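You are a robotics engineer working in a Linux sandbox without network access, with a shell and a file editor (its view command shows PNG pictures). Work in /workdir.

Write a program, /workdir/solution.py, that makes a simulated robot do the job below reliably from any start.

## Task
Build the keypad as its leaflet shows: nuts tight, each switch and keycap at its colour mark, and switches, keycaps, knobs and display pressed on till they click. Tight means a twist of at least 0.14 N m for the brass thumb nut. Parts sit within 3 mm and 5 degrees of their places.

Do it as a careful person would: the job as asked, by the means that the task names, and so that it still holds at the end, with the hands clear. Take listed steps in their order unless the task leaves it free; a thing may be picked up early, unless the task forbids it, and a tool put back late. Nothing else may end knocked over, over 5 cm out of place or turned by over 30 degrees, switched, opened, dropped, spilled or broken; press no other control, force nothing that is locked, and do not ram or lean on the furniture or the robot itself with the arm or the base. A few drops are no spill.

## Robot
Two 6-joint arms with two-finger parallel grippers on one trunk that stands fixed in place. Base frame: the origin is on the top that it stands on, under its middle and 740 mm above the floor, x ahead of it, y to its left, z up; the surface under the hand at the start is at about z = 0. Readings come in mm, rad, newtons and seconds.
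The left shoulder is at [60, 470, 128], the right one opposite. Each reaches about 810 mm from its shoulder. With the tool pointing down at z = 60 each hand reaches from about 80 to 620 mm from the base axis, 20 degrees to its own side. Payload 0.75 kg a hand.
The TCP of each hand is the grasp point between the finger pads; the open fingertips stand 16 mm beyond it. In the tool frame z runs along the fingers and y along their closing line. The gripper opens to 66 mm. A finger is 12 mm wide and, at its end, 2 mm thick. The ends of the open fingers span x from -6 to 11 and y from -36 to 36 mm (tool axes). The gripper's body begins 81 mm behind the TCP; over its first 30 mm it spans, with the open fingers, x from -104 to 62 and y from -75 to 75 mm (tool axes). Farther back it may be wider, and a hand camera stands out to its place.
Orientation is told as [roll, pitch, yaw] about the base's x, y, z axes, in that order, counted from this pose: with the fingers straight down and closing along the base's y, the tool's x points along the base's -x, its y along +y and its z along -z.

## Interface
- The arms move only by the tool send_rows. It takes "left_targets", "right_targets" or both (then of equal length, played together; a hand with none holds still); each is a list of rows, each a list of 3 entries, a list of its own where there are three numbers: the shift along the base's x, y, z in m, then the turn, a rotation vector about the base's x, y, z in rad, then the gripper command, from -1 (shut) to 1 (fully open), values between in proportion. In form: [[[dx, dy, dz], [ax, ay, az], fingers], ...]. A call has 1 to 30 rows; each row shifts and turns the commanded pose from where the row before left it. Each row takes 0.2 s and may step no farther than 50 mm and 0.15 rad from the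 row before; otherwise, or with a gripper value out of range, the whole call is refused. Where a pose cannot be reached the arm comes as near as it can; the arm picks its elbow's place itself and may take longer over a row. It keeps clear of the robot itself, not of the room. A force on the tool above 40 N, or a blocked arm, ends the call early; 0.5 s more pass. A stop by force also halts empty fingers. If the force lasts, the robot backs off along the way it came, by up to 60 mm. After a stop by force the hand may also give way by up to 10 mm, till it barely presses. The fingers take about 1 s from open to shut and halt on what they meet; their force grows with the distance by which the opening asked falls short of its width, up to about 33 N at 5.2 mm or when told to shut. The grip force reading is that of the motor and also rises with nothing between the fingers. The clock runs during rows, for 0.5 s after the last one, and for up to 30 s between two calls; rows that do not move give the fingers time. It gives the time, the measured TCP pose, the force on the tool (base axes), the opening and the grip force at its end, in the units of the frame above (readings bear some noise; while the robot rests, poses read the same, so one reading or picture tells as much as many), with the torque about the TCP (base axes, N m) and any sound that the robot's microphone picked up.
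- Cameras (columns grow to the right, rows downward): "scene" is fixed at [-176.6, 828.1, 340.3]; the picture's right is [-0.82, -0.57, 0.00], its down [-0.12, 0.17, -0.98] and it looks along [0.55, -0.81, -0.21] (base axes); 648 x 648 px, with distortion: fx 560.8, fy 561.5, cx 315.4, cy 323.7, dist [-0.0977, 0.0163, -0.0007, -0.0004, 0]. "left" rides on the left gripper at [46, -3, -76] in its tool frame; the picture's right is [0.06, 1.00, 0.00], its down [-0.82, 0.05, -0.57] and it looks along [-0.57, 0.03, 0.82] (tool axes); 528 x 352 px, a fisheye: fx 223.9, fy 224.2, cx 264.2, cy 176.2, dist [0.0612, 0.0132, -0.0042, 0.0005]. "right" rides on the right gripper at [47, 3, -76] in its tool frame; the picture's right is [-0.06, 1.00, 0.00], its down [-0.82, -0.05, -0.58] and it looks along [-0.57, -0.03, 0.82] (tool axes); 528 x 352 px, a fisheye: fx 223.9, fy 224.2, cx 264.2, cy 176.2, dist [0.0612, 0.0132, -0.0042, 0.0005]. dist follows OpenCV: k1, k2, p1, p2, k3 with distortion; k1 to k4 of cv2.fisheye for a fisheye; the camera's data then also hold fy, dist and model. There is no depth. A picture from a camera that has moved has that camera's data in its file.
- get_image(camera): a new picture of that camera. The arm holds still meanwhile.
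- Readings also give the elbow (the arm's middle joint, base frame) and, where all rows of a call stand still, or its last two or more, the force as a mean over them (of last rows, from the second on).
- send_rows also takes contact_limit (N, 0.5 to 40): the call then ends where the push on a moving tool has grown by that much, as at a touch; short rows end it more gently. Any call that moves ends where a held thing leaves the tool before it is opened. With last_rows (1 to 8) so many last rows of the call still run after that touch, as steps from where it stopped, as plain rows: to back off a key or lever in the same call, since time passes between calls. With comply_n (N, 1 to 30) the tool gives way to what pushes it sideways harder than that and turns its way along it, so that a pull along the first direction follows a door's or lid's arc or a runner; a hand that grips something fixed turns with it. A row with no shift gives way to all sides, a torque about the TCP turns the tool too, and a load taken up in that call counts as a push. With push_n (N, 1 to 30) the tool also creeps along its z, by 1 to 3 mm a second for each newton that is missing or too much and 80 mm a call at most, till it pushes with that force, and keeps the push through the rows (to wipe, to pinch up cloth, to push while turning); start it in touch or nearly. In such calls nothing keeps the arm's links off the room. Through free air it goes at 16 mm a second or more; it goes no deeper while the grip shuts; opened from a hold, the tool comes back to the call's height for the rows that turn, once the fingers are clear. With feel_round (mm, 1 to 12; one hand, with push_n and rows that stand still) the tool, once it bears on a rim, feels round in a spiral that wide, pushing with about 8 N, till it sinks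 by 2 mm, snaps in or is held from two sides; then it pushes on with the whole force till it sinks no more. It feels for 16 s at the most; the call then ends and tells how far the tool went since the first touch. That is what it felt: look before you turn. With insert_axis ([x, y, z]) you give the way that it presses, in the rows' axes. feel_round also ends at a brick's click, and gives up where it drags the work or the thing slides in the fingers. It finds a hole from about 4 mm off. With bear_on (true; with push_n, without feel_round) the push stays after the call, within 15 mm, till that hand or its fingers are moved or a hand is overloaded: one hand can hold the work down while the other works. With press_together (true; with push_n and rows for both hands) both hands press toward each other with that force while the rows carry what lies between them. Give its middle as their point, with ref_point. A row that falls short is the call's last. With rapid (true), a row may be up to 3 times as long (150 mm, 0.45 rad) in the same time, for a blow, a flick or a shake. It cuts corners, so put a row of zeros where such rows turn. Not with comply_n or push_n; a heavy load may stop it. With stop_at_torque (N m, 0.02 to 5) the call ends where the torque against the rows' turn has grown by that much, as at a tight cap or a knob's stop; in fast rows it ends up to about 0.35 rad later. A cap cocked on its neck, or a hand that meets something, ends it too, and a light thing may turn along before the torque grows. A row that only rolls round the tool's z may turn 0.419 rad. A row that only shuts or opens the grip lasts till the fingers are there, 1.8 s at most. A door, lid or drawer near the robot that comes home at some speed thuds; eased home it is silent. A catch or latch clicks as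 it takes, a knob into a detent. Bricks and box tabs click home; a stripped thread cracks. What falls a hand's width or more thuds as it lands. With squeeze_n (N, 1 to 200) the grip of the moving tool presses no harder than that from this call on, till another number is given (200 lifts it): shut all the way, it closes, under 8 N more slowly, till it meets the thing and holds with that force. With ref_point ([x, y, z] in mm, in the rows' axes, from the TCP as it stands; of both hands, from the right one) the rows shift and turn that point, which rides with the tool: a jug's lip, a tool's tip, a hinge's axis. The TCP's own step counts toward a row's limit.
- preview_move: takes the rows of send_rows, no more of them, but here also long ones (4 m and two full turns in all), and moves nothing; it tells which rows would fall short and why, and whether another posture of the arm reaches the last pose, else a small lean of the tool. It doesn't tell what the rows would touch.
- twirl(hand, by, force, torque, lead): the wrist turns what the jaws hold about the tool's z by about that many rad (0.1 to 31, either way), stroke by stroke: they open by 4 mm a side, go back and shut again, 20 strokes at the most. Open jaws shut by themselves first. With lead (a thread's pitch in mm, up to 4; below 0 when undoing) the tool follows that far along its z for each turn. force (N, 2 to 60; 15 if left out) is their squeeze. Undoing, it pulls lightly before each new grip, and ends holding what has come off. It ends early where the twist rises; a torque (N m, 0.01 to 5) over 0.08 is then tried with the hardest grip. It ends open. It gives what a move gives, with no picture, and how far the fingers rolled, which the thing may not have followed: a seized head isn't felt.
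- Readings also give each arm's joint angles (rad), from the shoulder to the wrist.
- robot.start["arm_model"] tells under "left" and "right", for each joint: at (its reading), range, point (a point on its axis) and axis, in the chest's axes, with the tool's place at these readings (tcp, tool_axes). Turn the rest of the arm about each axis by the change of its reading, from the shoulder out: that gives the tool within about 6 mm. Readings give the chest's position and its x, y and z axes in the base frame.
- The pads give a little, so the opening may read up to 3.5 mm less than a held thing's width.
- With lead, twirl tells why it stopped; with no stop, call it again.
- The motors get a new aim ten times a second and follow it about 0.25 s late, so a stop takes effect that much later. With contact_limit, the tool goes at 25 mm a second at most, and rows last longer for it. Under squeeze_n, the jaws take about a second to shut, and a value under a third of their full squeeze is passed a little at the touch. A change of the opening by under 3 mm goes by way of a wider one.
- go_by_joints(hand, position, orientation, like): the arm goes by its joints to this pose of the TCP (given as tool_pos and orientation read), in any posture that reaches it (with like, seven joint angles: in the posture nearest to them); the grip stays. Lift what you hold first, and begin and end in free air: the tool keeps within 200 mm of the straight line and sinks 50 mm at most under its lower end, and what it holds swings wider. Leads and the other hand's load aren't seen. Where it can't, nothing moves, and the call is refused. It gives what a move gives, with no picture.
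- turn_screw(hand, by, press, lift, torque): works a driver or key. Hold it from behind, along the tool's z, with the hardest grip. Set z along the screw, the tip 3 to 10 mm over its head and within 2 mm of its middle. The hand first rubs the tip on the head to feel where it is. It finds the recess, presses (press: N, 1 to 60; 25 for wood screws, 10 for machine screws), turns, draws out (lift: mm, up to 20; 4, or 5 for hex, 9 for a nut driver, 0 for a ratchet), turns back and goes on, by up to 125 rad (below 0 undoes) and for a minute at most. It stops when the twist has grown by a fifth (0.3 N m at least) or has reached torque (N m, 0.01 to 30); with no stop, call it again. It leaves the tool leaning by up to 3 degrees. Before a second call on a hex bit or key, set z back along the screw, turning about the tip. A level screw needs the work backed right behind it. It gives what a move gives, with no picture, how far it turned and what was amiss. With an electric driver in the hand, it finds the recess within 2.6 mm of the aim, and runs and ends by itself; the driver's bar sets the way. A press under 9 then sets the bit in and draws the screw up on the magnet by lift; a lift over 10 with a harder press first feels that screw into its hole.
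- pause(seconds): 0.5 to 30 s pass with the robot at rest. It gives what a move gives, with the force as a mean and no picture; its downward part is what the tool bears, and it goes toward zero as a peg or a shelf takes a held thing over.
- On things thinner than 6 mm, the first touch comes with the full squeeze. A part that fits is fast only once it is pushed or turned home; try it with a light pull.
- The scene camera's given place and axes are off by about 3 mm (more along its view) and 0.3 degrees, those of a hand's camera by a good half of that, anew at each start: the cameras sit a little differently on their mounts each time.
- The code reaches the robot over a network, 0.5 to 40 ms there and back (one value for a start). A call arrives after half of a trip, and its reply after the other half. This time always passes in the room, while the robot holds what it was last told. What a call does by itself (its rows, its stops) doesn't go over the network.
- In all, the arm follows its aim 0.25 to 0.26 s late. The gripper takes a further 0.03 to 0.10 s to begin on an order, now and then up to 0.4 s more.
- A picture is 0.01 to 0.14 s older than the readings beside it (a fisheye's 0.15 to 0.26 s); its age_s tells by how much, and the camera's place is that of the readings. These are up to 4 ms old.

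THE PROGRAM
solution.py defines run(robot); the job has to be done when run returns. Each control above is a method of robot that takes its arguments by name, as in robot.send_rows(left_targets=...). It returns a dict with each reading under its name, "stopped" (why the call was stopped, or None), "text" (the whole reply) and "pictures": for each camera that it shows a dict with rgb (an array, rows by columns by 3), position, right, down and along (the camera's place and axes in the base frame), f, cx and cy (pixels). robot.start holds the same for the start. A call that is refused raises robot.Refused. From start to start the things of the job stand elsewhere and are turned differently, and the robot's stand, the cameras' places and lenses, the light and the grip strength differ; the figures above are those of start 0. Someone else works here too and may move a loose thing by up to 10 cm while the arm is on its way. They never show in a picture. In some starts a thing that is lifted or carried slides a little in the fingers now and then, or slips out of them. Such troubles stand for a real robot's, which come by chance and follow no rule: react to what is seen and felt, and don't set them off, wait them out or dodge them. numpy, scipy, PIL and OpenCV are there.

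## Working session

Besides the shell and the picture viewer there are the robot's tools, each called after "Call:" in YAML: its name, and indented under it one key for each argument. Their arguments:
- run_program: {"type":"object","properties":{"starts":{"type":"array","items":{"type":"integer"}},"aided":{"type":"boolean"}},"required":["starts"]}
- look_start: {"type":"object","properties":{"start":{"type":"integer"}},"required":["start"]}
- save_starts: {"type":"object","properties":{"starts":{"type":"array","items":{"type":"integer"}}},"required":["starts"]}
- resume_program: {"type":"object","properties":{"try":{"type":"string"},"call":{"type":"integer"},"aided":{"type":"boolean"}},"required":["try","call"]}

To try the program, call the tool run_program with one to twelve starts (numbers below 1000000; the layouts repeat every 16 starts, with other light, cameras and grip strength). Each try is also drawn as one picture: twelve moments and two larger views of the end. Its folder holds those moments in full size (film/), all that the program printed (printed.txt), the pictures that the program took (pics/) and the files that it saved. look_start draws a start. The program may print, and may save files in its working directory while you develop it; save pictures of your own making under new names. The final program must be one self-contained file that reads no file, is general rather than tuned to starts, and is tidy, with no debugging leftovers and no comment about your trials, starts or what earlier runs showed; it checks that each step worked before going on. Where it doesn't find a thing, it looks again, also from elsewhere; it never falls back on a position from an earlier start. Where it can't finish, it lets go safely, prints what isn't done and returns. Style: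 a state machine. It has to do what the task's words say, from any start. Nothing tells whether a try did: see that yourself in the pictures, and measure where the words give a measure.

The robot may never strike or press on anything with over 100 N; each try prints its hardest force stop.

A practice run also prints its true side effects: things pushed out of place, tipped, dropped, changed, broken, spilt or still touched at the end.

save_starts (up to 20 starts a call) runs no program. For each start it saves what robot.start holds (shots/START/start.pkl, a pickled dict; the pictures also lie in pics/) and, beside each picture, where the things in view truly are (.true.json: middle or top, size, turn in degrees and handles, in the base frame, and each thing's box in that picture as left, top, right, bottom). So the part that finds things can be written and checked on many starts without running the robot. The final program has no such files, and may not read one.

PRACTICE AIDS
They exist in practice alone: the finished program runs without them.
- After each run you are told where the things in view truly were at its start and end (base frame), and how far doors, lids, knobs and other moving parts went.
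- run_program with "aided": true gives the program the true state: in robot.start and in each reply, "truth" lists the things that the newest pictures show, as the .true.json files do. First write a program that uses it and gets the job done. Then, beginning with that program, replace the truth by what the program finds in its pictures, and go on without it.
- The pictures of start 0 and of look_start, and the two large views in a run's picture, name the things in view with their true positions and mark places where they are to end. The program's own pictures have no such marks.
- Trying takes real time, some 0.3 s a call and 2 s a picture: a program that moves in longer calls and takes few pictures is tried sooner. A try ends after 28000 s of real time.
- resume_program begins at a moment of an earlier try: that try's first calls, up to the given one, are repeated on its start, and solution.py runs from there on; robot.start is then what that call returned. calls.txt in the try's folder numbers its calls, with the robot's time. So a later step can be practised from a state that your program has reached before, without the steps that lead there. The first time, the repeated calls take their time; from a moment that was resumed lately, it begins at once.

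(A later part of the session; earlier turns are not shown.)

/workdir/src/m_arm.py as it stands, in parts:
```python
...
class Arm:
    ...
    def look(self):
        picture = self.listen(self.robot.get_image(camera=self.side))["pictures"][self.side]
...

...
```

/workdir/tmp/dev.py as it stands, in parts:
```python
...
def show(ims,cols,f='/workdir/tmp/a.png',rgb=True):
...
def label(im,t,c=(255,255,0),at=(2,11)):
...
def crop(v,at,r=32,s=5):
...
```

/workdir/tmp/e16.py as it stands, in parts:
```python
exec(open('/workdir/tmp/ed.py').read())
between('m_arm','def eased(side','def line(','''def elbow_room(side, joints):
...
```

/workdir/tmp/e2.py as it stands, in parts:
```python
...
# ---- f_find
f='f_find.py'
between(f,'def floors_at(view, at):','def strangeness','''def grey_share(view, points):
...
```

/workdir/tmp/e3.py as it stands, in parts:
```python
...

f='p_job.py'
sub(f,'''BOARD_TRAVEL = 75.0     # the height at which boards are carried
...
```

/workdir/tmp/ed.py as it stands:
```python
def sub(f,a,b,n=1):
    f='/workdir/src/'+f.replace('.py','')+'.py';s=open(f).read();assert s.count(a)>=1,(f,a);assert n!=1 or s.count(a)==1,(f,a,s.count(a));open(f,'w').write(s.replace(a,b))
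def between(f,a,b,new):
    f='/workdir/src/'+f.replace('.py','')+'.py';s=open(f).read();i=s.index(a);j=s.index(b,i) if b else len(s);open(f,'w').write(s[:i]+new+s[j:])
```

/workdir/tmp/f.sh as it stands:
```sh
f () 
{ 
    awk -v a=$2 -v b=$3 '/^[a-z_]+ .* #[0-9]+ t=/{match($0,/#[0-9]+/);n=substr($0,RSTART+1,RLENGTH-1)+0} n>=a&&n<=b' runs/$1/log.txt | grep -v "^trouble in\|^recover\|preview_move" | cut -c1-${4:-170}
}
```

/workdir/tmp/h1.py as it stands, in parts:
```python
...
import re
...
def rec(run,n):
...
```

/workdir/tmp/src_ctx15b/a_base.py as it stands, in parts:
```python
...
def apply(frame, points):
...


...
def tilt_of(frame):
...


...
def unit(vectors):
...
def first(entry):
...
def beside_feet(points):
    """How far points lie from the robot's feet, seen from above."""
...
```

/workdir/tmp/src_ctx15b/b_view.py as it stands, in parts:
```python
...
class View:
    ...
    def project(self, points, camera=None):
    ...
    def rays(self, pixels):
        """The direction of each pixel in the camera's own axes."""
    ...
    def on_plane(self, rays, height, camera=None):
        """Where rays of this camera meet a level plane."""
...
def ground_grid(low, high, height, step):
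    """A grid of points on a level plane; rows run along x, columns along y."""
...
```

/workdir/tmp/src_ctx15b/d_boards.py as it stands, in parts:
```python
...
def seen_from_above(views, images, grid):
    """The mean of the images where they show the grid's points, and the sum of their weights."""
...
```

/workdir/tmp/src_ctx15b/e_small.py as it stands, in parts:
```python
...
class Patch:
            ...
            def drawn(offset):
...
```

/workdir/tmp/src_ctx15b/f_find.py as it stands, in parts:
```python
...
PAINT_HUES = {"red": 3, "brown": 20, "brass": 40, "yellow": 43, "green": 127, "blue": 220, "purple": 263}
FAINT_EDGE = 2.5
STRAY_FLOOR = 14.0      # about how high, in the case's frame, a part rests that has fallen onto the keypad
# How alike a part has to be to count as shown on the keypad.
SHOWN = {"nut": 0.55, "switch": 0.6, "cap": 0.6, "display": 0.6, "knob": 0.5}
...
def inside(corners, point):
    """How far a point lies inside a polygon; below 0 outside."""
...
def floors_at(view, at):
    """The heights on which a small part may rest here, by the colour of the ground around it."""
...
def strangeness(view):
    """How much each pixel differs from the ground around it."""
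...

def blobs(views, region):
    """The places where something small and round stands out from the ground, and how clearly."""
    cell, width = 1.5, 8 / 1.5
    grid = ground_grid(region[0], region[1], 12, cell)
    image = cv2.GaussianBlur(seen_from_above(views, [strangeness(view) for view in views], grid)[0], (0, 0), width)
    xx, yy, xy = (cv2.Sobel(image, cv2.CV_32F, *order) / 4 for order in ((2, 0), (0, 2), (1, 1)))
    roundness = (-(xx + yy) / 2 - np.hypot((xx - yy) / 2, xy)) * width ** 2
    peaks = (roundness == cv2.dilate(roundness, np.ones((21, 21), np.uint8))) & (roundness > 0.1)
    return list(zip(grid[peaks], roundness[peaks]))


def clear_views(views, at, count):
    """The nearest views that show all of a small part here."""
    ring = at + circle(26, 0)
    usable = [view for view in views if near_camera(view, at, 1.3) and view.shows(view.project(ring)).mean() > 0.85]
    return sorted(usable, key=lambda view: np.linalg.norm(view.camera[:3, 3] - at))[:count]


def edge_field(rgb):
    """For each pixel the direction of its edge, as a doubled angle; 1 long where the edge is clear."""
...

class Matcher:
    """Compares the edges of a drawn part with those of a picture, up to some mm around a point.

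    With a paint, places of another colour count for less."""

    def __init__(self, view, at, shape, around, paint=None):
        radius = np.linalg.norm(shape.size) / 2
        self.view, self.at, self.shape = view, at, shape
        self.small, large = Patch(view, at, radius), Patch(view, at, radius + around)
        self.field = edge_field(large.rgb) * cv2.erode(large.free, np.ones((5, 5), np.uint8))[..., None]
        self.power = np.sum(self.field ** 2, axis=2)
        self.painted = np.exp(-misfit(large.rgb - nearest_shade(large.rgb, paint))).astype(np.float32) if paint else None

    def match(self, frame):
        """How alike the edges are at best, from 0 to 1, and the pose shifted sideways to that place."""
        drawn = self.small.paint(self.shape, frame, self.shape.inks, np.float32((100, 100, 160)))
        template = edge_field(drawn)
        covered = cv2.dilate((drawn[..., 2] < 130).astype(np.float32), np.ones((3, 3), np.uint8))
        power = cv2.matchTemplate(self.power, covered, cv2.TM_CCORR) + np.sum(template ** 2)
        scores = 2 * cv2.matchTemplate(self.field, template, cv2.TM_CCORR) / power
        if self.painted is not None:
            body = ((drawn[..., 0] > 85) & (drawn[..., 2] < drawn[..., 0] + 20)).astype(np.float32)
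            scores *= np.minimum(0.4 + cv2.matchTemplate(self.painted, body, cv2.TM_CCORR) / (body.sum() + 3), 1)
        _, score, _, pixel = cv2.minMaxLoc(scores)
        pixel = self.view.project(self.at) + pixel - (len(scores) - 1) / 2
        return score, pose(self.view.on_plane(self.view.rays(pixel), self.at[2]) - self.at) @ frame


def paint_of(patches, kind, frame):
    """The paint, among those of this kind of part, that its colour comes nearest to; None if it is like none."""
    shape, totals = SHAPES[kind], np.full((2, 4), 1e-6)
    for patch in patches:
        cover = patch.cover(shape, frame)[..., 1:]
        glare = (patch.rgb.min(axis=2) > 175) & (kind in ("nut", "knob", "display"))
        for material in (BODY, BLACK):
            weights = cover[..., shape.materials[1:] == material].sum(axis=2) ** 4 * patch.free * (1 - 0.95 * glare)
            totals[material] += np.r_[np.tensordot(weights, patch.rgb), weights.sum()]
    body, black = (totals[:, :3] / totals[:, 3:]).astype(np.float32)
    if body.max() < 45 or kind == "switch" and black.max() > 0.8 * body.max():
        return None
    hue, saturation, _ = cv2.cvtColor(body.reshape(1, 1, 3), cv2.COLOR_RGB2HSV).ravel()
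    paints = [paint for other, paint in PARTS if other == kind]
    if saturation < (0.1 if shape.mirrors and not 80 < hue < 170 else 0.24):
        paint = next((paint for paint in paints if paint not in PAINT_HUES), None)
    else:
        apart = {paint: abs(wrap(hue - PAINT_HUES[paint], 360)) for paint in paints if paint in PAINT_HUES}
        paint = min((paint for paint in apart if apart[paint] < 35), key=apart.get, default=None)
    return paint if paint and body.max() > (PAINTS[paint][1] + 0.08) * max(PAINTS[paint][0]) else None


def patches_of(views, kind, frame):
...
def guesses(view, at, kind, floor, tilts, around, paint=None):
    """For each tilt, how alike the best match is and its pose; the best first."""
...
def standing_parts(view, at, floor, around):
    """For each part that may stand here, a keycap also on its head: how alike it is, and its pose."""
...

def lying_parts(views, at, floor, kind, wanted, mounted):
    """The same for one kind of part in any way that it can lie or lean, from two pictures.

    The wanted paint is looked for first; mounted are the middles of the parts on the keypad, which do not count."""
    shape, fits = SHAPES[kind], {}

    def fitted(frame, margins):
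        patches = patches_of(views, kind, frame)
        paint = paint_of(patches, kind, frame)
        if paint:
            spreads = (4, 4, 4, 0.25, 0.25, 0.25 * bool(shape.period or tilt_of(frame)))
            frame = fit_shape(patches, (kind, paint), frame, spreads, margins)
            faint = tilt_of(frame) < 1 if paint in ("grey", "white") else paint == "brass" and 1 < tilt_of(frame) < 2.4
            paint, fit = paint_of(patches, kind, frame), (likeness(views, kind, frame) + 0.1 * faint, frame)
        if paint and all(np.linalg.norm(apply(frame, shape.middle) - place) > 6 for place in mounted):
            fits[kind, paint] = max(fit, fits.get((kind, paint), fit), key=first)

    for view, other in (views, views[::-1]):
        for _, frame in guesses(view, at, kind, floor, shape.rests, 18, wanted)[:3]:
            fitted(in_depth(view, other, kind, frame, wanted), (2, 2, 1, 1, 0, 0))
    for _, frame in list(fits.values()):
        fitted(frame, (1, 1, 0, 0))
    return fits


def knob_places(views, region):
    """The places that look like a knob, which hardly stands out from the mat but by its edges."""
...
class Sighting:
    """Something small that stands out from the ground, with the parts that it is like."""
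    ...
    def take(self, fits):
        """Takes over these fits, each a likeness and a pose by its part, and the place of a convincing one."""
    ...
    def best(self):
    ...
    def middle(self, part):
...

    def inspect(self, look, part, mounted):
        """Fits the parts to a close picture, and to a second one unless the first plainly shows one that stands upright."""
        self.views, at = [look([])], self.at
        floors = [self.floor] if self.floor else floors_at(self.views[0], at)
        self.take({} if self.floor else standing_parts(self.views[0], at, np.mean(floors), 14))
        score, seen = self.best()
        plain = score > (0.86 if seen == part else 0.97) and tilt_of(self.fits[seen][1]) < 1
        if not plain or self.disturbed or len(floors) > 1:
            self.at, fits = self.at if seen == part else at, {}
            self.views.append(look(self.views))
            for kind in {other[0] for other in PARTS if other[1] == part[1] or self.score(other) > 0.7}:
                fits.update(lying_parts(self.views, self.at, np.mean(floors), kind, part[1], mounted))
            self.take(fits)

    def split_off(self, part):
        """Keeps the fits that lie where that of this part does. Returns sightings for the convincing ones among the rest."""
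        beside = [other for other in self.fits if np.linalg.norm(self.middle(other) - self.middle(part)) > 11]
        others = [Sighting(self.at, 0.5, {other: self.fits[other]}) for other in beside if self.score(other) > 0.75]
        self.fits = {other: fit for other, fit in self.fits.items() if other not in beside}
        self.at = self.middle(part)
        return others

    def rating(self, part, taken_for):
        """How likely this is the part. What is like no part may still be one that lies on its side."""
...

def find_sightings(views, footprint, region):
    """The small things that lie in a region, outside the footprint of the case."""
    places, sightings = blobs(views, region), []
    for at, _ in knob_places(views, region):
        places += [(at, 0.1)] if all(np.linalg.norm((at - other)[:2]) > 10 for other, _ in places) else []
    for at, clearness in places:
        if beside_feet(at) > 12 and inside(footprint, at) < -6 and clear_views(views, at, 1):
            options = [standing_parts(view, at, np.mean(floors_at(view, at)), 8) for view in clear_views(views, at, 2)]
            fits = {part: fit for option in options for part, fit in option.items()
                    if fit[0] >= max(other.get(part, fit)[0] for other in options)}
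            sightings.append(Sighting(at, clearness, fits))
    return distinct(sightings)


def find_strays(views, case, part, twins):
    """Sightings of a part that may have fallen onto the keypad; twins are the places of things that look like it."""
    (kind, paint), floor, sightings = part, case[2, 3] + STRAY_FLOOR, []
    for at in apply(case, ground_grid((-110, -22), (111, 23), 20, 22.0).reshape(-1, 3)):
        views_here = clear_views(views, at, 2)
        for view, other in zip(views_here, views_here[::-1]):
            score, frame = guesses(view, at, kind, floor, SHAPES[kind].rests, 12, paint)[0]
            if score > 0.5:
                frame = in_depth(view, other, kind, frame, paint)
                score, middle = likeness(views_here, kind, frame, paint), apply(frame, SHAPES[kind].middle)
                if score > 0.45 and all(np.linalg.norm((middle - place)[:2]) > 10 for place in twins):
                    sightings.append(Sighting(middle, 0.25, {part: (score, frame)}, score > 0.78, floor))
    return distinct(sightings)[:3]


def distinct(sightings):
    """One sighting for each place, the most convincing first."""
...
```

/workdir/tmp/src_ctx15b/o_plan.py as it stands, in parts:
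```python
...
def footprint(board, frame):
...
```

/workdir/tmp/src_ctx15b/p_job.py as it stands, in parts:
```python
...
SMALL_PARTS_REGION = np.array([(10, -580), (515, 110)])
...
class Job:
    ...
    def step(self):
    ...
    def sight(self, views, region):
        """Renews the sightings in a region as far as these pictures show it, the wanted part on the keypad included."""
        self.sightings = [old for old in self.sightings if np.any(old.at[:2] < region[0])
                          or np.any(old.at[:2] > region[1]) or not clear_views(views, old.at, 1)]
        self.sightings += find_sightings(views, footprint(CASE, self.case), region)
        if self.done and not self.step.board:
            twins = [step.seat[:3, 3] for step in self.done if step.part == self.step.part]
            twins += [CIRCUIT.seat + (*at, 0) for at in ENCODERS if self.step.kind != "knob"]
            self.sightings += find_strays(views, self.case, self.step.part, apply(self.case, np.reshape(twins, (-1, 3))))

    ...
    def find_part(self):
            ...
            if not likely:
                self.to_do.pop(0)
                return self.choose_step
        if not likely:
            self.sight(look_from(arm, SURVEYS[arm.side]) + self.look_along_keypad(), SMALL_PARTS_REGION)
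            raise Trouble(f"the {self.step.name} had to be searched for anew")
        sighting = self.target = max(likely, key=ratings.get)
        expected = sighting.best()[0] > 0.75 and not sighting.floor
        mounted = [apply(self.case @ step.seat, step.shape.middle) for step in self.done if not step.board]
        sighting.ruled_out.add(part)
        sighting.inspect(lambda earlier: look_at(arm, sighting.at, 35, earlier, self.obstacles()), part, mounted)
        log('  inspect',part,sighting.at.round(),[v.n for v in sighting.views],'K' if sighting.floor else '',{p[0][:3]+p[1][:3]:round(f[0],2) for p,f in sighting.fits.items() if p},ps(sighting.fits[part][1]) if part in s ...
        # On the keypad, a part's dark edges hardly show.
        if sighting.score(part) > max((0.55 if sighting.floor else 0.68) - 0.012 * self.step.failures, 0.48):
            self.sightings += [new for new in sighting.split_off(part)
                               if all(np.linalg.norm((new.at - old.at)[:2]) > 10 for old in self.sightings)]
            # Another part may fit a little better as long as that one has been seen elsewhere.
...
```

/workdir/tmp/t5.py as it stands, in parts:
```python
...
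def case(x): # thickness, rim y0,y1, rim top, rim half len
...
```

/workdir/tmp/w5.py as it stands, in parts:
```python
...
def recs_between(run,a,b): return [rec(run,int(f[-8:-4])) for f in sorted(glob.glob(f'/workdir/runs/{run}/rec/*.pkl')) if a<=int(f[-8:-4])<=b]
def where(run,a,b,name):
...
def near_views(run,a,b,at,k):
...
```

```bash
cd /workdir; cat > tmp/w7.py <<'E'
exec(open('/workdir/tmp/w5.py').read())
R='033_start138'
def tri(pairs):
    A=np.zeros((3,3));b=np.zeros(3)
    for n,px in pairs:
        v=rec(R,n);d=unit(v.on_plane(v.rays(np.array(px,float)),20)-v.camera[:3,3]);P=np.eye(3)-np.outer(d,d);A+=P;b+=P@v.camera[:3,3]
    return np.linalg.solve(A,b)
k1=tri([(601,(271,93)),(605,(789-530,103)),(625,(258,468-354)),(652,(863-530,423-354))]);k2=tri([(601,(229,180)),(608,(1430-1060,76)),(625,(127,481-354)),(655,(1366-1060,588-354))])
print(k1,k2)
if __name__=='x' and sys.argv[0].endswith('w7.py'):
  ims=[]
  for at,ns in ((k1,(601,608,625,629,652,655,695,698)),(k2,(601,608,625,629,655,695,698))):
    for n in ns: ims.append(label(crop(rec(R,n),at,25,5),str(n)))
  show(ims,5)
E
python3 tmp/w7.py; . tmp/f.sh; f 033_start138 590 700 170 | head -70
```

```text
[198.92  17.59  31.55] [145.44  99.36   8.5 ]
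lose_part grey knob #597 t=1286 cpu=271 wall=2225
the grey knob slipped out of the fingers
  awkward 0.31 goal None None
FELL grey knob [] sightings [([168.0, -327.0, 3.0], 0.87), ([48.0, -233.0, 6.0], 0.67), ([69.0, -408.0, 3.0], 0.63), ([61.0, -389.0, 3.0], 0.57), ([307.0, -289.0, 2.0], 0
find_part grey knob #608 t=1300 cpu=287 wall=2289
  inspect ('knob', 'grey') [ 307. -381.   11.] [610, 612]  {'capwhi': np.float64(1.0)} 
find_part grey knob #612 t=1327 cpu=294 wall=2326
  inspect ('knob', 'grey') [ 239. -245.   16.] [614]  {'swiwhi': 1.08, 'capwhi': 0.8, 'knogre': 0.64} [ 240.2 -245.4    8. ] [0. 0. 0.]
find_part grey knob #614 t=1337 cpu=295 wall=2338
  inspect ('knob', 'grey') [ 182. -412.   12.] [617, 621]  {'knogre': np.float64(0.62)} [ 173.1 -407.2    5.5] [98.9 -4.3 89.9]
find_part grey knob #621 t=1352 cpu=301 wall=2374
  inspect ('knob', 'grey') [198.  16.  27.] [625, 629] K {} 
find_part grey knob #629 t=1377 cpu=304 wall=2406
  inspect ('knob', 'grey') [338. -49.  48.] [632, 634] K {'knogre': np.float64(0.29)} [355.  -59.7  26.8] [ 89.    2.1 150.7]
find_part grey knob #634 t=1387 cpu=307 wall=2423
  inspect ('knob', 'grey') [289. -22.  42.] [636, 638] K {'knogre': np.float64(0.48)} [290.6 -37.6  18.6] [ 30.   -7.7 142.6]
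find_part grey knob #638 t=1398 cpu=313 wall=2448
  inspect ('knob', 'grey') [ 184. -392.   12.] [641, 644]  {'knogre': np.float64(0.64), 'capwhi': np.float64(0.74)} [ 181.4 -411.    -4.8] [-10.2  -2.4  -0.3]
find_part grey knob #644 t=1412 cpu=322 wall=2482
  inspect ('knob', 'grey') [ 449. -405.   12.] [647, 649]  {'knogre': np.float64(0.46)} [ 456.  -405.4    4.9] [89.9 -0.1 89.9]
find_part grey knob #649 t=1432 cpu=328 wall=2515
  inspect ('knob', 'grey') [176. -19.  12.] [652, 655]  {'knogre': np.float64(0.52)} [179.4 -17.8   0.2] [3.7 0.5 0. ]
find_part grey knob #655 t=1449 cpu=333 wall=2540
  inspect ('knob', 'grey') [ 462. -412.   12.] [658, 661]  {'knogre': np.float64(0.58)} [ 459.2 -405.6    3.7] [84.5  4.3 90.9]
find_part grey knob #661 t=1469 cpu=340 wall=2575
  inspect ('knob', 'grey') [ 458. -176.   12.] [663, 666]  {'knogre': np.float64(0.42)} [ 460.5 -201.6    0.2] [ 27.6   6.4 154.7]
find_part grey knob #666 t=1487 cpu=345 wall=2607
  inspect ('knob', 'grey') [ 312. -233.   13.] [668]  {'capblu': 1.06} 
find_part grey knob #668 t=1494 cpu=346 wall=2615
  inspect ('knob', 'grey') [ 314. -295.   13.] [670]  {'capyel': 1.09, 'nutbra': 0.68} 
find_part grey knob #670 t=1497 cpu=347 wall=2622
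  inspect ('knob', 'grey') [ 280. -345.   13.] [672]  {'capbro': 1.06, 'nutbra': 0.72} 
find_part grey knob #672 t=1501 cpu=348 wall=2626
  inspect ('knob', 'grey') [ 325. -192.   13.] [674]  {'capred': 1.09} 
find_part grey knob #674 t=1505 cpu=349 wall=2632
  inspect ('knob', 'grey') [ 216. -371.   16.] [677]  {'swiblu': 0.99, 'capblu': 0.76} 
find_part grey knob #677 t=1509 cpu=350 wall=2638
  inspect ('knob', 'grey') [ 219. -132.   16.] [680, 683]  {'capbro': 0.74} 
find_part grey knob #683 t=1522 cpu=358 wall=2666
  inspect ('knob', 'grey') [ 239. -339.   16.] [686]  {'swigre': 1.08, 'capgre': 0.85} 
find_part grey knob #686 t=1533 cpu=359 wall=2676
  inspect ('knob', 'grey') [403.  76.  12.] [690, 692]  {'knogre': np.float64(0.19)} [406.4  72.8  24. ] [24.6 -0.2 -0.4]
find_part grey knob #692 t=1550 cpu=365 wall=2699
  inspect ('knob', 'grey') [201.  29.  30.] [695, 698] K {} 
finish  #698 t=1563 cpu=368 wall=2718
not done: grey knob, purple display
END t=1573
```

View /workdir/tmp/a.png

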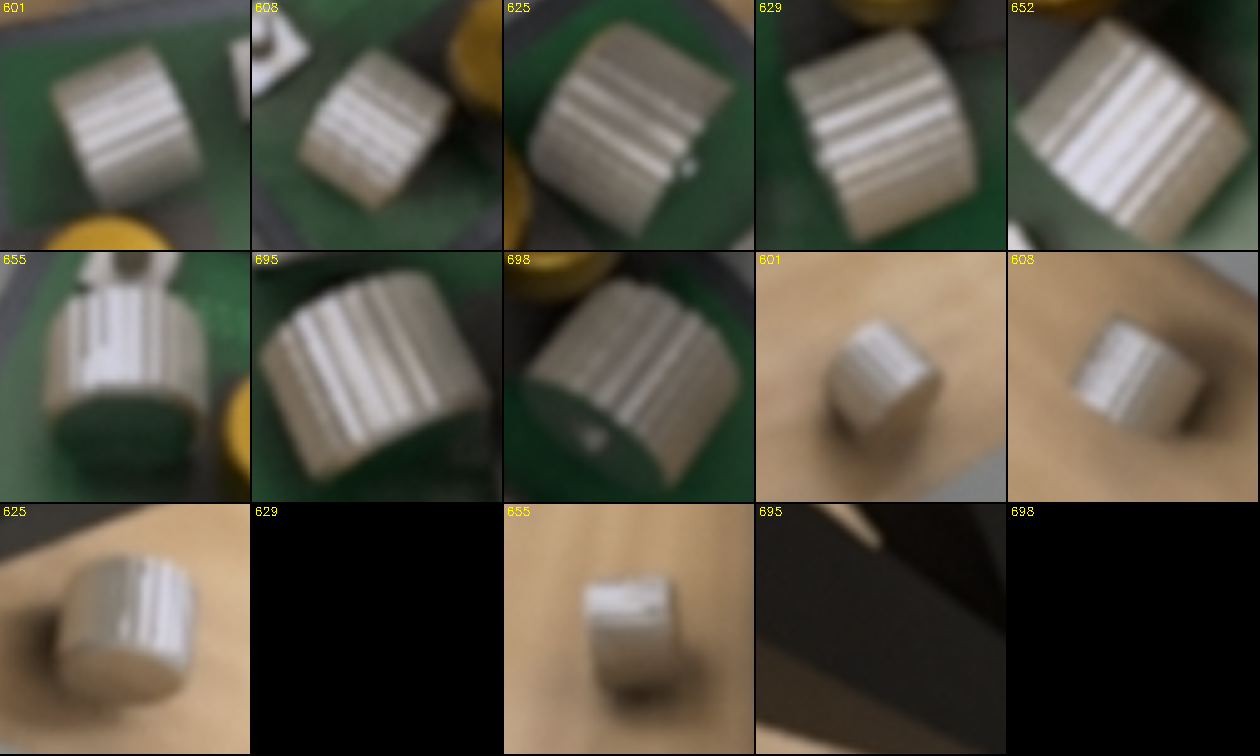

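```bash
cd /workdir; cp -r src tmp/src_ctx16a; cat > tmp/e17.py <<'E'
exec(open('/workdir/tmp/ed.py').read())
sub('f_find.py','''        template = edge_field(drawn)
''','''        template = edge_field(drawn)
        if shows_ribs(self.shape, frame):
            axis = complex(*unit(self.view.project(self.at + frame[:3, 2]) - self.view.project(self.at)))
            side = cv2.erode((drawn[..., 2] < 105).astype(np.float32), np.ones((3, 3), np.uint8))
            template -= side[..., None] * np.float32(0.6 * np.array([(axis ** 2).real, (axis ** 2).imag]))
''')
sub('f_find.py','''class Matcher:
''','''def shows_ribs(shape, frame):
    """Whether this is a knob on its side: its ribs then glint, and it mirrors the colours around it."""
    return shape is SHAPES["knob"] and abs(frame[2, 2]) < 0.6


class Matcher:
''')
sub('f_find.py','''    if body.max() < 45 or kind == "switch" and black.max() > 0.8 * body.max():
''','''    if body.max() < 45 or kind == "switch" and black.max() > 0.8 * body.max() and np.ptp(black) > np.ptp(body) / 2 - 8:
''')
sub('f_find.py','''    if saturation < (0.1 if shape.mirrors and not 80 < hue < 170 else 0.24):
''','''    if saturation < (0.4 if shows_ribs(shape, frame) else 0.1 if shape.mirrors and not 80 < hue < 170 else 0.24):
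''')
E
python3 tmp/e17.py; cat > tmp/w8.py <<'E'
exec(open('/workdir/tmp/w7.py').read())
def insp(run,ns,at,part,floor):
    V=[rec(run,n) for n in ns];it=iter(V)
    s=Sighting(np.array(at,float),.5,{},True,floor);t=time.time();s.inspect(lambda e:next(it),part,[])
    print(run,ns,{p[0][:3]+p[1][:3]:round(float(f[0]),2) for p,f in s.fits.items()},(ps(s.fits[part][1]),s.middle(part).round(1)) if part in s.fits else '','%.1fs'%(time.time()-t))
    return s
K=('knob','grey')
if sys.argv[0].endswith('w8.py'):
  for ns in ((625,629),(695,698),(652,655),(601,608)): insp(R,ns,(198,16,27),K,23.4)
  for ns in ((625,655),(601,608),(625,608)): insp(R,ns,(145,99,12),K,None)
  print('false')
  for ns,at,fl in (((617,621),(182,-412,12),None),((647,649),(449,-405,12),None),((658,661),(462,-412,12),None),((632,634),(338,-49,48),23.4),((636,638),(289,-22,42),23.4),((641,644),(184,-392,12),None),((610,612),(307,-381,11),None)): insp(R,ns,at,K,fl)
  insp('033_start140',(485,487),(279,-120,14),('switch','brown'),None)
E
python3 tmp/w8.py
```

```text
[198.92  17.59  31.55] [145.44  99.36   8.5 ]
033_start138 (625, 629) {'knogre': 0.84} ('[199.4  24.3  30.2] [ 88.5 -14.9  -8.4]', array([198.4,  17.3,  30.4])) 4.7s
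033_start138 (695, 698) {'knogre': 0.8} ('[197.7  11.9  30. ] [ 84.    7.1 171.8]', array([198.6,  18.8,  30.7])) 3.7s
033_start138 (652, 655) {'knogre': 0.69} ('[200.1  25.3  30.1] [ 92.  -15.2  -8.4]', array([199.1,  18.3,  29.9])) 4.9s
033_start138 (601, 608) {'knogre': 0.83} ('[200.1  24.6  28.3] [87.5 -8.4 -9.7]', array([198.9,  17.7,  28.6])) 4.4s
033_start138 (625, 655) {'capwhi': 0.75, 'knogre': 0.6} ('[138.2  99.8   7.1] [91.6  2.8 94.6]', array([145.2, 100.3,   6.9])) 4.5s
033_start138 (601, 608) {'capwhi': 0.78, 'knogre': 0.64} ('[151.3 100.4   4.5] [ 81.2  -3.2 -83.1]', array([144.4,  99.6,   5.6])) 6.0s
033_start138 (625, 608) {'capwhi': 0.77, 'knogre': 0.66} ('[151.6  99.7   6.9] [ 82.6  -5.5 -87.8]', array([144.6,  99.5,   7.7])) 4.5s
false
033_start138 (617, 621) {'knogre': 0.6} ('[ 180.  -407.4   -5.1] [0.2 4.8 0. ]', array([ 180.6, -407.4,    1.9])) 3.0s
033_start138 (647, 649) {'knogre': 0.41} ('[ 439.1 -406.8   -4.9] [-1.8 -3.4  0.6]', array([ 438.7, -406.6,    2. ])) 3.2s
033_start138 (658, 661) {'knogre': 0.56} ('[ 465.2 -409.3   -6.2] [-7.9 -8.7  0.6]', array([ 464.1, -408.3,    0.6])) 3.3s
033_start138 (632, 634) {'knogre': 0.32} ('[356.1 -60.   25.3] [ 79.7   5.  155.3]', array([358.8, -53.7,  26.6])) 2.5s
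033_start138 (636, 638) {'knogre': 0.48} ('[290.8 -37.7  18.6] [ 29.5  -6.3 142.7]', array([293.4, -35.3,  24.7])) 4.9s
033_start138 (641, 644) {'capwhi': 0.75, 'knogre': 0.63} ('[ 186.1 -407.6    1.5] [  37.1    6.7 -101.4]', array([ 181.8, -407.4,    7.1])) 6.3s
033_start138 (610, 612) {'capwhi': 1.0, 'knogre': 0.72} ('[ 303.7 -373.9    8.4] [92.2 -7.9 19. ]', array([ 306. , -380.5,    8.1])) 4.4s
033_start140 (485, 487) {'swibro': 0.95} ('[ 278.5 -115.9   19.8] [140.4   0.3  -2.8]', array([ 278.3, -120.6,   14. ])) 6.0s
```

```bash
cd /workdir; cat > tmp/e18.py <<'E'
exec(open('/workdir/tmp/ed.py').read())
between('f_find.py','def blobs(views, region):','def clear_views(','''def blobs(grid, strange):
    """The places of a grid where something small and round stands out from the ground, and how clearly."""
    width = 8 / BLOB_CELL
    image = cv2.GaussianBlur(strange, (0, 0), width)
    xx, yy, xy = (cv2.Sobel(image, cv2.CV_32F, *order) / 4 for order in ((2, 0), (0, 2), (1, 1)))
    roundness = (-(xx + yy) / 2 - np.hypot((xx - yy) / 2, xy)) * width ** 2
    peaks = (roundness == cv2.dilate(roundness, np.ones((21, 21), np.uint8))) & (roundness > 0.1)
    return list(zip(grid[peaks], roundness[peaks]))


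''')
sub('f_find.py','FAINT_EDGE = 2.5\n','FAINT_EDGE = 2.5\nBLOB_CELL = 1.5\n')
between('f_find.py','def find_sightings(views, footprint, region):','def find_strays(','''def find_sightings(views, footprint, region):
    """The small things that lie in a region, outside the footprint of the case."""
    def sighted(places):
        for at, clearness in places:
            if beside_feet(at) > 12 and inside(footprint, at) < -6 and clear_views(views, at, 1):
                options = [standing_parts(view, at, np.mean(floors_at(view, at)), 8) for view in clear_views(views, at, 2)]
                yield Sighting(at, clearness, {part: fit for option in options for part, fit in option.items()
                                               if fit[0] >= max(other.get(part, fit)[0] for other in options)})

    def is_new(at):
        return all(np.linalg.norm((at - other)[:2]) > 10 for other in taken)

    grid = ground_grid(region[0], region[1], 12, BLOB_CELL)
    strange = seen_from_above(views, [strangeness(view) for view in views], grid)[0]
    places = blobs(grid, strange)
    for at, _ in knob_places(views, region):
        taken = [other for other, _ in places]
        places += [(at, 0.1)] * is_new(at)
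    sightings = distinct(sighted(places))
    # Two things side by side make one blob. The second one shows once the first is left out.
    for sighting in sightings:
        score, part = sighting.best()
        if score > 0.85:
            strange[np.linalg.norm((grid - sighting.at)[..., :2], axis=2) < SHAPES[part[0]].size[0] / 2 + 4] = 0
    taken = [sighting.at for sighting in sightings]
    return distinct(sightings + list(sighted(blob for blob in blobs(grid, strange) if blob[1] > 0.2 and is_new(blob[0]))))


''')
sub('f_find.py','''def lying_parts(views, at, floor, kind, wanted, mounted):
    """The same for one kind of part in any way that it can lie or lean, from two pictures.

    The wanted paint is looked for first; mounted are the middles of the parts on the keypad, which do not count."""
''','''def is_known(kind, frame, known):
    """Whether a part in this pose would have its middle at one of the known places."""
    return any(np.linalg.norm(apply(frame, SHAPES[kind].middle) - place) < 6 for place in known)


def lying_parts(views, at, floor, kind, wanted, known):
    """Fits one kind of part to two pictures, in any way that it can lie or lean, leaving out the known places.

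    The wanted paint is looked for first."""
''')
sub('f_find.py','''            faint = tilt_of(frame) < 1 if paint in ("grey", "white") else paint == "brass" and 1 < tilt_of(frame) < 2.4
''','''            faint = {"grey": True, "white": tilt_of(frame) < 1, "brass": 1 < tilt_of(frame) < 2.4}.get(paint, False)
''')
sub('f_find.py','''        if paint and all(np.linalg.norm(apply(frame, shape.middle) - place) > 6 for place in mounted):
''','''        if paint and not is_known(kind, frame, known):
''')
between('f_find.py','    def inspect(self, look, part, mounted):','        score, seen = self.best()','''    def inspect(self, look, part, known):
        """Fits the parts to a close picture, and to a second one unless the first plainly shows one that stands upright.

        known are the middles of other parts, which do not count."""
        self.views, at = [look([])], self.at
        floors = [self.floor] if self.floor else floors_at(self.views[0], at)
        fits = {} if self.floor else standing_parts(self.views[0], at, np.mean(floors), 14)
        self.take({other: fit for other, fit in fits.items() if not is_known(other[0], fit[1], known)})
''')
sub('f_find.py','kind, part[1], mounted))','kind, part[1], known))')
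sub('p_job.py','''        mounted = [apply(self.case @ step.seat, step.shape.middle) for step in self.done if not step.board]
''','''        known = [apply(self.case @ step.seat, step.shape.middle) for step in self.done if not step.board]
        known += [other.at for other in self.sightings
                  if other is not sighting and other.best()[0] > max(0.85, other.score(part) + 0.1)]
''')
sub('p_job.py','part, mounted)','part, known)')
E
python3 tmp/e18.py; cat > tmp/w9.py <<'E'
exec(open('/workdir/tmp/w8.py').read())
R='033_start133'
def fs(run,a,b,region):
    V=[v for v in recs_between(run,a,b)]
    t=time.time();S=find_sightings(V,np.array([(900,0,0),(901,0,0),(901,1,0)],float),np.array(region));print(len(V),'views %.0fs'%(time.time()-t))
    for s in S: print(s.at.round(),'%.2f'%s.clearness,{p[0][:3]+p[1][:3]:round(float(f[0]),2) for p,f in s.fits.items()})
where(R,300,430,'blue key switch');where(R,0,430,'blue keycap')
fs(R,319,323,[(150,-330),(400,-100)])
fs(R,346,394,SMALL_PARTS_REGION)
V=near_views(R,316,423,(250,-235,14),6);print([v.n for v in V])
for a,b in ((0,1),(2,3),(4,5)): 
    it=iter([V[a],V[b]]);s=Sighting(np.array([250,-235,12.]),.5,{});s.inspect(lambda e:next(it),('switch','blue'),[np.array(V[0].truth.get('blue keycap',{'centre':(0,0,0)})['centre'])]);print(s.at,{p[0][:3]+p[1][:3]:round(float(f[0]),2) for p,f in s.fits.items()})
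E
python3 tmp/w9.py
```

```text
[198.92  17.59  31.55] [145.44  99.36   8.5 ]
033_start133 303 blue key switch [221.0, -399.0, 15.0] 0 47.0
033_start133 319 blue key switch [252.0, -234.0, 15.0] 144 1.0
033_start133 3 blue keycap [257.0, -250.0, 13.0] 0 -90.0
033_start133 319 blue keycap [257.0, -255.0, 13.0] 0 -93.0
3 views 3s
[ 293. -174.   13.] 1.26 {'capred': 1.14}
[ 252. -147.   13.] 0.85 {'capgre': 1.14}
[ 354. -160.   14.] 1.19 {'swiyel': 0.9, 'capyel': 0.99, 'nutbra': 1.11}
[ 233. -179.   16.] 1.15 {'swiyel': 1.08, 'capyel': 0.89, 'nutbra': 0.79}
[ 405. -209.   14.] 0.17 {'swiyel': 0.88, 'capyel': 0.93, 'nutbra': 1.02}
[ 193. -344.   16.] 0.10 {'swigre': 1.01, 'capgre': 0.97}
[ 177. -260.   16.] 0.43 {'swiwhi': 0.94, 'capwhi': 0.84, 'knogre': 0.69}
[ 357. -281.   15.] 0.10 {'capwhi': 0.67, 'knogre': 0.89, 'swiwhi': 0.65}
[ 348. -317.   15.] 0.10 {'swiwhi': 0.65, 'capwhi': 0.67, 'knogre': 0.78}
[ 333. -100.   12.] 0.80 {}
[ 399. -177.   12.] 0.16 {}
22 views 16s
[ 406. -209.   14.] 0.86 {'swiyel': 0.78, 'capyel': 0.96, 'nutbra': 1.12}
[321. -31.  12.] 0.32 {'swired': 1.12, 'capred': 0.93, 'nutbra': 0.62}
[ 252. -147.   13.] 0.88 {'capgre': 1.11}
[ 373. -439.    4.] 0.54 {'dispur': 1.11}
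[ 233. -180.   16.] 0.85 {'swiyel': 1.1, 'capyel': 0.91, 'nutbra': 0.81}
[ 254. -293.   13.] 1.14 {'nutbra': 0.66, 'capyel': 1.08}
[306. -15.  12.] 0.10 {'swibro': 1.08, 'capbro': 0.9, 'nutbra': 0.6}
[ 255. -341.   13.] 0.78 {'nutbra': 0.73, 'capbro': 1.08}
[ 348. -320.   15.] 0.46 {'capwhi': 0.85, 'knogre': 1.06}
[ 293. -175.   13.] 1.15 {'capred': 1.06}
[ 357. -281.   15.] 0.38 {'capwhi': 0.81, 'knogre': 1.05}
[ 355. -161.   14.] 0.97 {'swiyel': 0.83, 'capyel': 0.96, 'nutbra': 1.05}
[ 194. -346.   16.] 0.78 {'swigre': 1.03, 'capgre': 0.86}
[ 253. -250.   13.] 0.69 {'capblu': 1.03}
[ 283. -424.    9.] 0.65 {'knogre': 0.53, 'capwhi': 1.01, 'nutbra': 0.69}
[ 177. -260.   16.] 0.38 {'swiwhi': 0.92, 'knogre': 0.63, 'capwhi': 0.75}
[214.  82.  13.] 0.30 {'capwhi': 0.77, 'knogre': 0.69}
[ 513. -159.   12.] 0.10 {'capgre': 0.73}
[524. -48.  12.] 0.10 {'capred': 0.71}
[ 504. -364.   12.] 0.22 {'capwhi': 0.64, 'nutbra': 0.43}
[498.   2.  12.] 0.15 {'capwhi': 0.63}
[379. -67.  12.] 0.31 {'knogre': 0.54, 'capgre': 0.62}
[ 517. -509.   12.] 0.10 {'nutbra': 0.47, 'capyel': 0.6}
[ 500. -412.   12.] 0.24 {'capwhi': 0.59}
[341. -94.  12.] 0.10 {'capwhi': 0.58, 'knogre': 0.58}
[ 422. -406.   12.] 0.24 {'capwhi': 0.56}
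[ 509. -325.   12.] 0.10 {'capwhi': 0.55}
[ 416. -190.   12.] 0.21 {'capwhi': 0.54}
[ 342. -109.   12.] 0.35 {'knogre': 0.53}
[492.  62.  12.] 0.14 {'capwhi': 0.52}
[294.  -7.  12.] 0.10 {'knogre': 0.52}
[174.  52.  12.] 0.29 {'knogre': 0.51}
[ 493. -283.   12.] 0.24 {'capbro': 0.48}
[ 499. -236.   12.] 0.19 {'capyel': 0.42}
[ 486. -208.   12.] 0.11 {'nutbra': 0.41}
[ 163. -420.   12.] 0.11 {}
[ 212. -410.   12.] 0.11 {}
[ 247. -228.   12.] 0.43 {}
[260.  48.  12.] 0.15 {}
[ 494. -180.   12.] 0.22 {}
[ 498. -487.   12.] 0.24 {}
[330, 342, 366, 372, 403, 405]
[ 252.87 -249.3    12.7 ] {'capblu': 1.03}
[ 253.06 -249.46   13.1 ] {'swiblu': 0.7, 'capblu': 0.81}
[ 253.01 -249.1    12.28] {'swiblu': 0.69, 'capblu': 0.89}
```

```bash
cd /workdir; cat > tmp/e19.py <<'E'
exec(open('/workdir/tmp/ed.py').read())
sub('f_find.py','''    def split_off(self, part):
''','''    def try_lying(self, views, part):
        """Unless this plainly is another part, notes how like this part it looks in any way that the part can lie."""
        kind, paint = part
        for view in clear_views(views, self.at, 2) * (self.best()[0] < 0.92):
            fit = guesses(view, self.at, kind, np.mean(floors_at(view, self.at)), SHAPES[kind].rests, 10, paint)[0]
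            if fit[0] > max(0.55, self.score(part)) and paint_of(patches_of([view], kind, fit[1]), kind, fit[1]) == paint:
                self.fits[part] = min(fit[0], 0.74), fit[1]

    def split_off(self, part):
''')
sub('p_job.py','''        self.sightings += find_sightings(views, footprint(CASE, self.case), region)
        if self.done and not self.step.board:
''','''        found = find_sightings(views, footprint(CASE, self.case), region)
        self.sightings += found
        if self.done and not self.step.board:
            for sighting in found:
                sighting.try_lying(views, self.step.part)
''')
E
python3 tmp/e19.py; cat > tmp/w9.py <<'E'
exec(open('/workdir/tmp/w8.py').read())
R='033_start133'
def fs(run,a,b,region,part):
    V=[v for v in recs_between(run,a,b)]
    t=time.time();S=find_sightings(V,np.array([(900,0,0),(901,0,0),(901,1,0)],float),np.array(region));print(run,len(V),'views %.0fs'%(time.time()-t))
    for s in S: s.try_lying(V,part)
    print('%.0fs'%(time.time()-t))
    for s in sorted(S,key=lambda s:-s.rating(part,s.best()[1]))[:5]: print(s.at.round(),'%.2f'%s.clearness,'%.2f'%s.rating(part,s.best()[1]),{p[0][:3]+p[1][:3]:round(float(f[0]),2) for p,f in s.fits.items()})
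fs(R,346,394,SMALL_PARTS_REGION,('switch','blue'))
fs('033_start138',601,608,[(60,-130),(330,130)],K)
fs('033_start140',377,392,[(150,-250),(400,10)],('switch','brown'))
V=near_views(R,316,423,(250,-235,14),6);print([v.n for v in V])
for a,b in ((0,1),(2,3),(4,5)): 
    it=iter([V[a],V[b]]);s=Sighting(np.array([247,-228,12.]),.5,{});s.inspect(lambda e:next(it),('switch','blue'),[np.array((253,-250,13))]);print(s.at,{p[0][:3]+p[1][:3]:round(float(f[0]),2) for p,f in s.fits.items()})
E
python3 tmp/w9.py
```

```text
[198.92  17.59  31.55] [145.44  99.36   8.5 ]
033_start133 22 views 18s
48s
[ 247. -228.   12.] 0.43 0.74 {'swiblu': 0.74}
[ 342. -109.   12.] 0.35 0.30 {'knogre': 0.53}
[379. -67.  12.] 0.31 0.29 {'knogre': 0.54, 'capgre': 0.62}
[174.  52.  12.] 0.29 0.29 {'knogre': 0.51}
[ 493. -283.   12.] 0.24 0.27 {'capbro': 0.48}
033_start138 3 views 8s
14s
[202.  44.  12.] 0.10 0.65 {'capwhi': 0.73, 'knogre': 0.65}
[245.  27.  12.] 0.10 0.55 {'swiwhi': 0.67, 'capwhi': 0.66, 'knogre': 0.55, 'swigre': 0.55}
[177. -19.  12.] 0.12 0.53 {'capwhi': 0.56, 'knogre': 0.53}
[144. 102.   5.] 0.46 0.44 {'capwhi': 0.86, 'nutbra': 0.53, 'knogre': 0.66}
[280. -43.  12.] 0.38 0.31 {'capgre': 0.57}
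033_start140 6 views 10s
20s
[ 177. -175.   12.] 0.66 0.38 {'swiyel': 0.49, 'capyel': 0.55, 'nutbra': 0.44}
[364.  10.  12.] 0.67 0.38 {}
[344. -60.  12.] 0.45 0.34 {}
[273. -10.  12.] 0.23 0.27 {}
[196.  10.  12.] 0.12 0.24 {}
[330, 342, 366, 372, 403, 405]
[ 248.04 -228.54   14.6 ] {'swiblu': 0.89}
[ 247. -228.   12.] {'swiblu': 0.7, 'capblu': 0.64}
[ 247. -228.   12.] {'swiblu': 0.69, 'capblu': 0.67}
```

```bash
cd /workdir; cat runs/03[23]_*/log.txt | grep -o "heard.*" | sed 's/[0-9.]\+/N/g' | cut -c1-110 | sort | uniq -c | sort -rn | head -20; grep -n "pop" runs/029_*/log.txt runs/032_*/log.txt | cut -c1-150 | head -30; head -21 src/a_base.py; cat tmp/wrap_drop.py
```

```text
    193 heard: snap
     27 heard: pop
     17 heard: thud stopped in row N (right hand): the held thing left the tool; the commanded pose is now the measure
     10 heard: snap, snap
      8 heard: snap stopped in row N (right hand): it sank and bears again, or is held from two sides; the commanded p
      3 heard: pop, pop
      1 heard: thud stopped in row N (left hand): the held thing left the tool; the commanded pose is now the measured
      1 heard: pop, snap
runs/029_start51/log.txt:891:  #1327 send_rows  | heard: pop
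runs/029_start52/log.txt:488:  #805 send_rows  | heard: pop
runs/029_start52/log.txt:708:  #1085 send_rows  | heard: pop
runs/029_start53/log.txt:796:  #1166 send_rows  | heard: pop
runs/029_start53/log.txt:833:  #1205 send_rows  | heard: pop
runs/029_start56/log.txt:508:  #857 send_rows  | heard: pop
runs/029_start56/log.txt:706:  #1173 send_rows  | heard: pop
runs/029_start56/log.txt:742:  #1237 send_rows  | heard: pop
runs/029_start56/log.txt:753:  #1259 send_rows  | heard: pop
runs/029_start56/log.txt:788:  #1332 send_rows  | heard: pop
runs/029_start56/log.txt:870:  #1481 send_rows  | heard: pop
runs/029_start56/log.txt:952:  #1637 send_rows  | heard: pop
runs/029_start56/log.txt:1024:not done: purple display, grey knob, grey knob, a part that popped out and did not click again
runs/029_start57/log.txt:565:  #860 send_rows  | heard: pop
runs/029_start57/log.txt:584:  #900 send_rows  | heard: pop
runs/029_start57/log.txt:662:  #1055 send_rows  | heard: pop
runs/029_start57/log.txt:707:  #1157 send_rows  | heard: pop
runs/029_start57/log.txt:808:  #1325 send_rows  | heard: pop
runs/029_start57/log.txt:833:  #1363 send_rows  | heard: pop
runs/029_start57/log.txt:841:  #1368 send_rows  | heard: pop, snap
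runs/029_start57/log.txt:865:  #1413 send_rows  | heard: pop
runs/029_start57/log.txt:903:  #1481 send_rows  | heard: pop, snap
runs/029_start57/log.txt:987:not done: brown switch, brown cap, yellow cap, purple display, grey knob, grey knob, a part that popped out and did not c
runs/029_start58/log.txt:482:  #744 send_rows  | heard: pop
runs/029_start58/log.txt:577:  #857 send_rows  | heard: pop, pop
runs/029_start58/log.txt:595:  #888 send_rows  | heard: pop
runs/029_start58/log.txt:607:  #907 send_rows  | heard: pop
runs/029_start58/log.txt:618:  #929 send_rows  | heard: pop
runs/029_start58/log.txt:650:  #987 send_rows  | heard: pop
runs/029_start58/log.txt:662:  #1004 send_rows  | heard: pop
"""Builds the keypad: boards onto the case, nuts, switches, keycaps, display and knobs.

Lengths are in mm, angles in rad, poses are 4 x 4 matrices. A part's own frame has its origin in
the middle of its underside, x along the key row (red to yellow) and y toward the orange rim.
"""
from collections import namedtuple
from contextlib import suppress
from copy import copy
from itertools import product, takewhile

import cv2
import numpy as np
from scipy.spatial.transform import Rotation
from scipy.special import ndtri
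from scipy.stats import theilslopes

cv2.setNumThreads(1)


# ---------------------------------------------------------------- poses

exec(open('/workdir/tmp/harness.py').read())
CAP=1500
def truth_name(st): return {'switch':st.part[1]+' key switch','cap':st.part[1]+' keycap','nut':'thumb nut','knob':'knob','display':'display'}[st.kind]
def truths(J,st):
    T=J.robot.truth;c=T.get('keypad case')
    if not c: return []
    C=level(np.r_[c['centre'][:2],c['centre'][2]-10],np.radians(c['yaw']));C=C if np.cos(yaw_of(C)-yaw_of(J.case))>0 else C@level((0,0,0),np.pi)
    return [(apply(inverse(C),t['centre']),t['tilt']) for k,t in T.items() if truth_name(st) in k]
def experiment(J,group):
    S={}
    for s in J.to_do: S.setdefault(s.name,[]).append(s)
    boards=J.to_do[:3];drops={};tests=[]
    sw=lambda *c:[S[x+' switch'][0] for x in c];cp=lambda *c:[S[x+' cap'][0] for x in c]
    if group=='A':
        J.to_do=boards+S['brass nut']+sw('blue','white')+cp('blue','white');a,b=cp('blue','white')
        tests=[(b,200,3.5),(b,200,5),(a,4,4.5),(a,200,2),(a,4,4.5),(b,200,2),(b,200,4),(a,200,3.5)]
    elif group=='S':
        J.to_do=boards+sw('red','blue','brown','white','green','yellow');drops={s:3 for s in J.to_do[5:]}
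    elif group=='C':
        J.to_do=boards+sw('red','brown','blue','white')+cp('red','brown','blue','white');drops={s:3 for s in J.to_do[8:]}
    else:
        J.to_do=boards+sw('red','yellow')+S['purple display']+S['grey knob'][:1]+S['brass nut'];drops={J.to_do[5]:2,J.to_do[6]:3,J.to_do[7]:3}
        if group=='N': J.to_do[5:]=J.to_do[7:8]+J.to_do[6:7]+J.to_do[5:6]
    choose,pick,find=Job.choose_step,Job.pick_part,Job.find_part;state=dict(lost=None,injected=False,t=0)
    def choose_step(J):
        if J.robot.time>CAP: J.left_undone+=J.to_do;J.to_do=[];return J.finish
        if J.to_do and J.step.failures>7: log('GIVEUP',J.step.name);J.left_undone.append(J.to_do.pop(0));state['lost']=None
        if not J.to_do and tests and tests[0][0] in J.done: return pull_test
        if not J.to_do: return J.finish
        return choose(J)
    def pull_test():
        st,squeeze,by=tests.pop(0);J.redo(st);arm=J.arm;s0,p0=arm.snaps,arm.pops;J.robot.tag='press test'
        try:
            arm.gap=40;arm.go(J.at_seat(grip_pose((0,0,0))@pose((-15,0,0)),48));J.measure_case([arm.look()]);before=[t[0][2] for t in truths(J,st)]
            J.reach_around(14);arm.set_gap(0);arm.press(12,8,99);loaded=arm.aim;z=arm.read_pose()[2,3];c1=(arm.snaps-s0,arm.pops-p0);o0=arm.reading('opening')
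            if squeeze<200: arm.ease_off();arm.set_gap(0,squeeze)
            arm.draw_up(by,step=3);up=arm.read_pose()[2,3]-z;c2=(arm.snaps-s0,arm.pops-p0);o1=arm.reading('opening')
            if squeeze<200: arm.set_gap(0)
            arm.move(line(arm.aim,loaded,2.0)+[loaded]*3);c3=(arm.snaps-s0,arm.pops-p0);down=arm.read_pose()[2,3]-z
            J.let_go(st.shape.size[0])
            log('PULL',st.name,squeeze,by,'z before',before,'press',c1,'up %.1f'%up,c2,'op',o0,o1,'down %.1f'%down,c3,'end',(arm.snaps-s0,arm.pops-p0))
        except Trouble as e: log('PULL trouble',e);arm.set_gap(40);arm.rise(50)
        J.done.append(J.to_do.pop(0));return J.choose_step
    def drop_it():
        arm,st=J.arm,J.step;drops[st]-=1;f=st.fitting;J.robot.tag='drop_it '+st.name
        high=J.at_seat(direct_grip(st.kind),OVER_KEYS+6*(not J.grip.direct)-f.home)
        if J.grip.direct and random.random()<.4: arm.arrive(high);J.measure_case([J.look_past(arm.look())]);arm.land(J.mounting_pose(random.uniform(8,25))@pose((random.uniform(-3,3),random.uniform(-3,3),0)),attempts=1)
        else: arm.arrive(high@pose((-random.uniform(0,30),random.uniform(-12,12),0)))
        arm.set_gap(J.grip.width+random.uniform(4,9));state.update(lost=st,injected=False,t=J.robot.time,told=False);st.failures=0
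        raise Trouble('let fall')
    def pick_part(J):
        st=J.step;after=pick(J)
        if state['lost'] is st: log('GOT',st.name,'failures',st.failures,'%.0f s'%(J.robot.time-state['t']),'injected'*state['injected'],'direct'*bool(J.grip.direct));state['lost']=None;st.failures=0
        return drop_it if drops.get(st,0)>0 and st.seat is not None and J.robot.time<CAP-100 else after
    def find_part(J):
        st=J.step
        if J.robot.time>CAP+60: return J.choose_step
        if state['lost'] is st:
            T=truths(J,st)
            if not state['told']: state['told']=True;log('FELL',st.name,[(t[0].round().tolist(),t[1]) for t in T],'sightings',[(apply(inverse(J.case),s.at).round().tolist(),round(s.score(st.part),2)) for s in J.sightings if s.floor or s.score(st.part)>.5])
            if st.failures>=3 and not state['injected'] and T:
                state['injected']=True;log('INJECT')
                for at,_ in T: J.sightings.append(Sighting(apply(J.case,at),.6,{},True,J.case[2,3]+STRAY_FLOOR if at[2]>14 else None))
        return find(J)
    Job.choose_step,Job.pick_part,Job.find_part=choose_step,pick_part,find_part
GROUPS=dict(zip(range(131,143),'ASCKASCNASCC'))
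def run(robot):
    random.seed(start_no())
    dev_run(robot,lambda J:experiment(J,GROUPS.get(start_no(),'S')))
```

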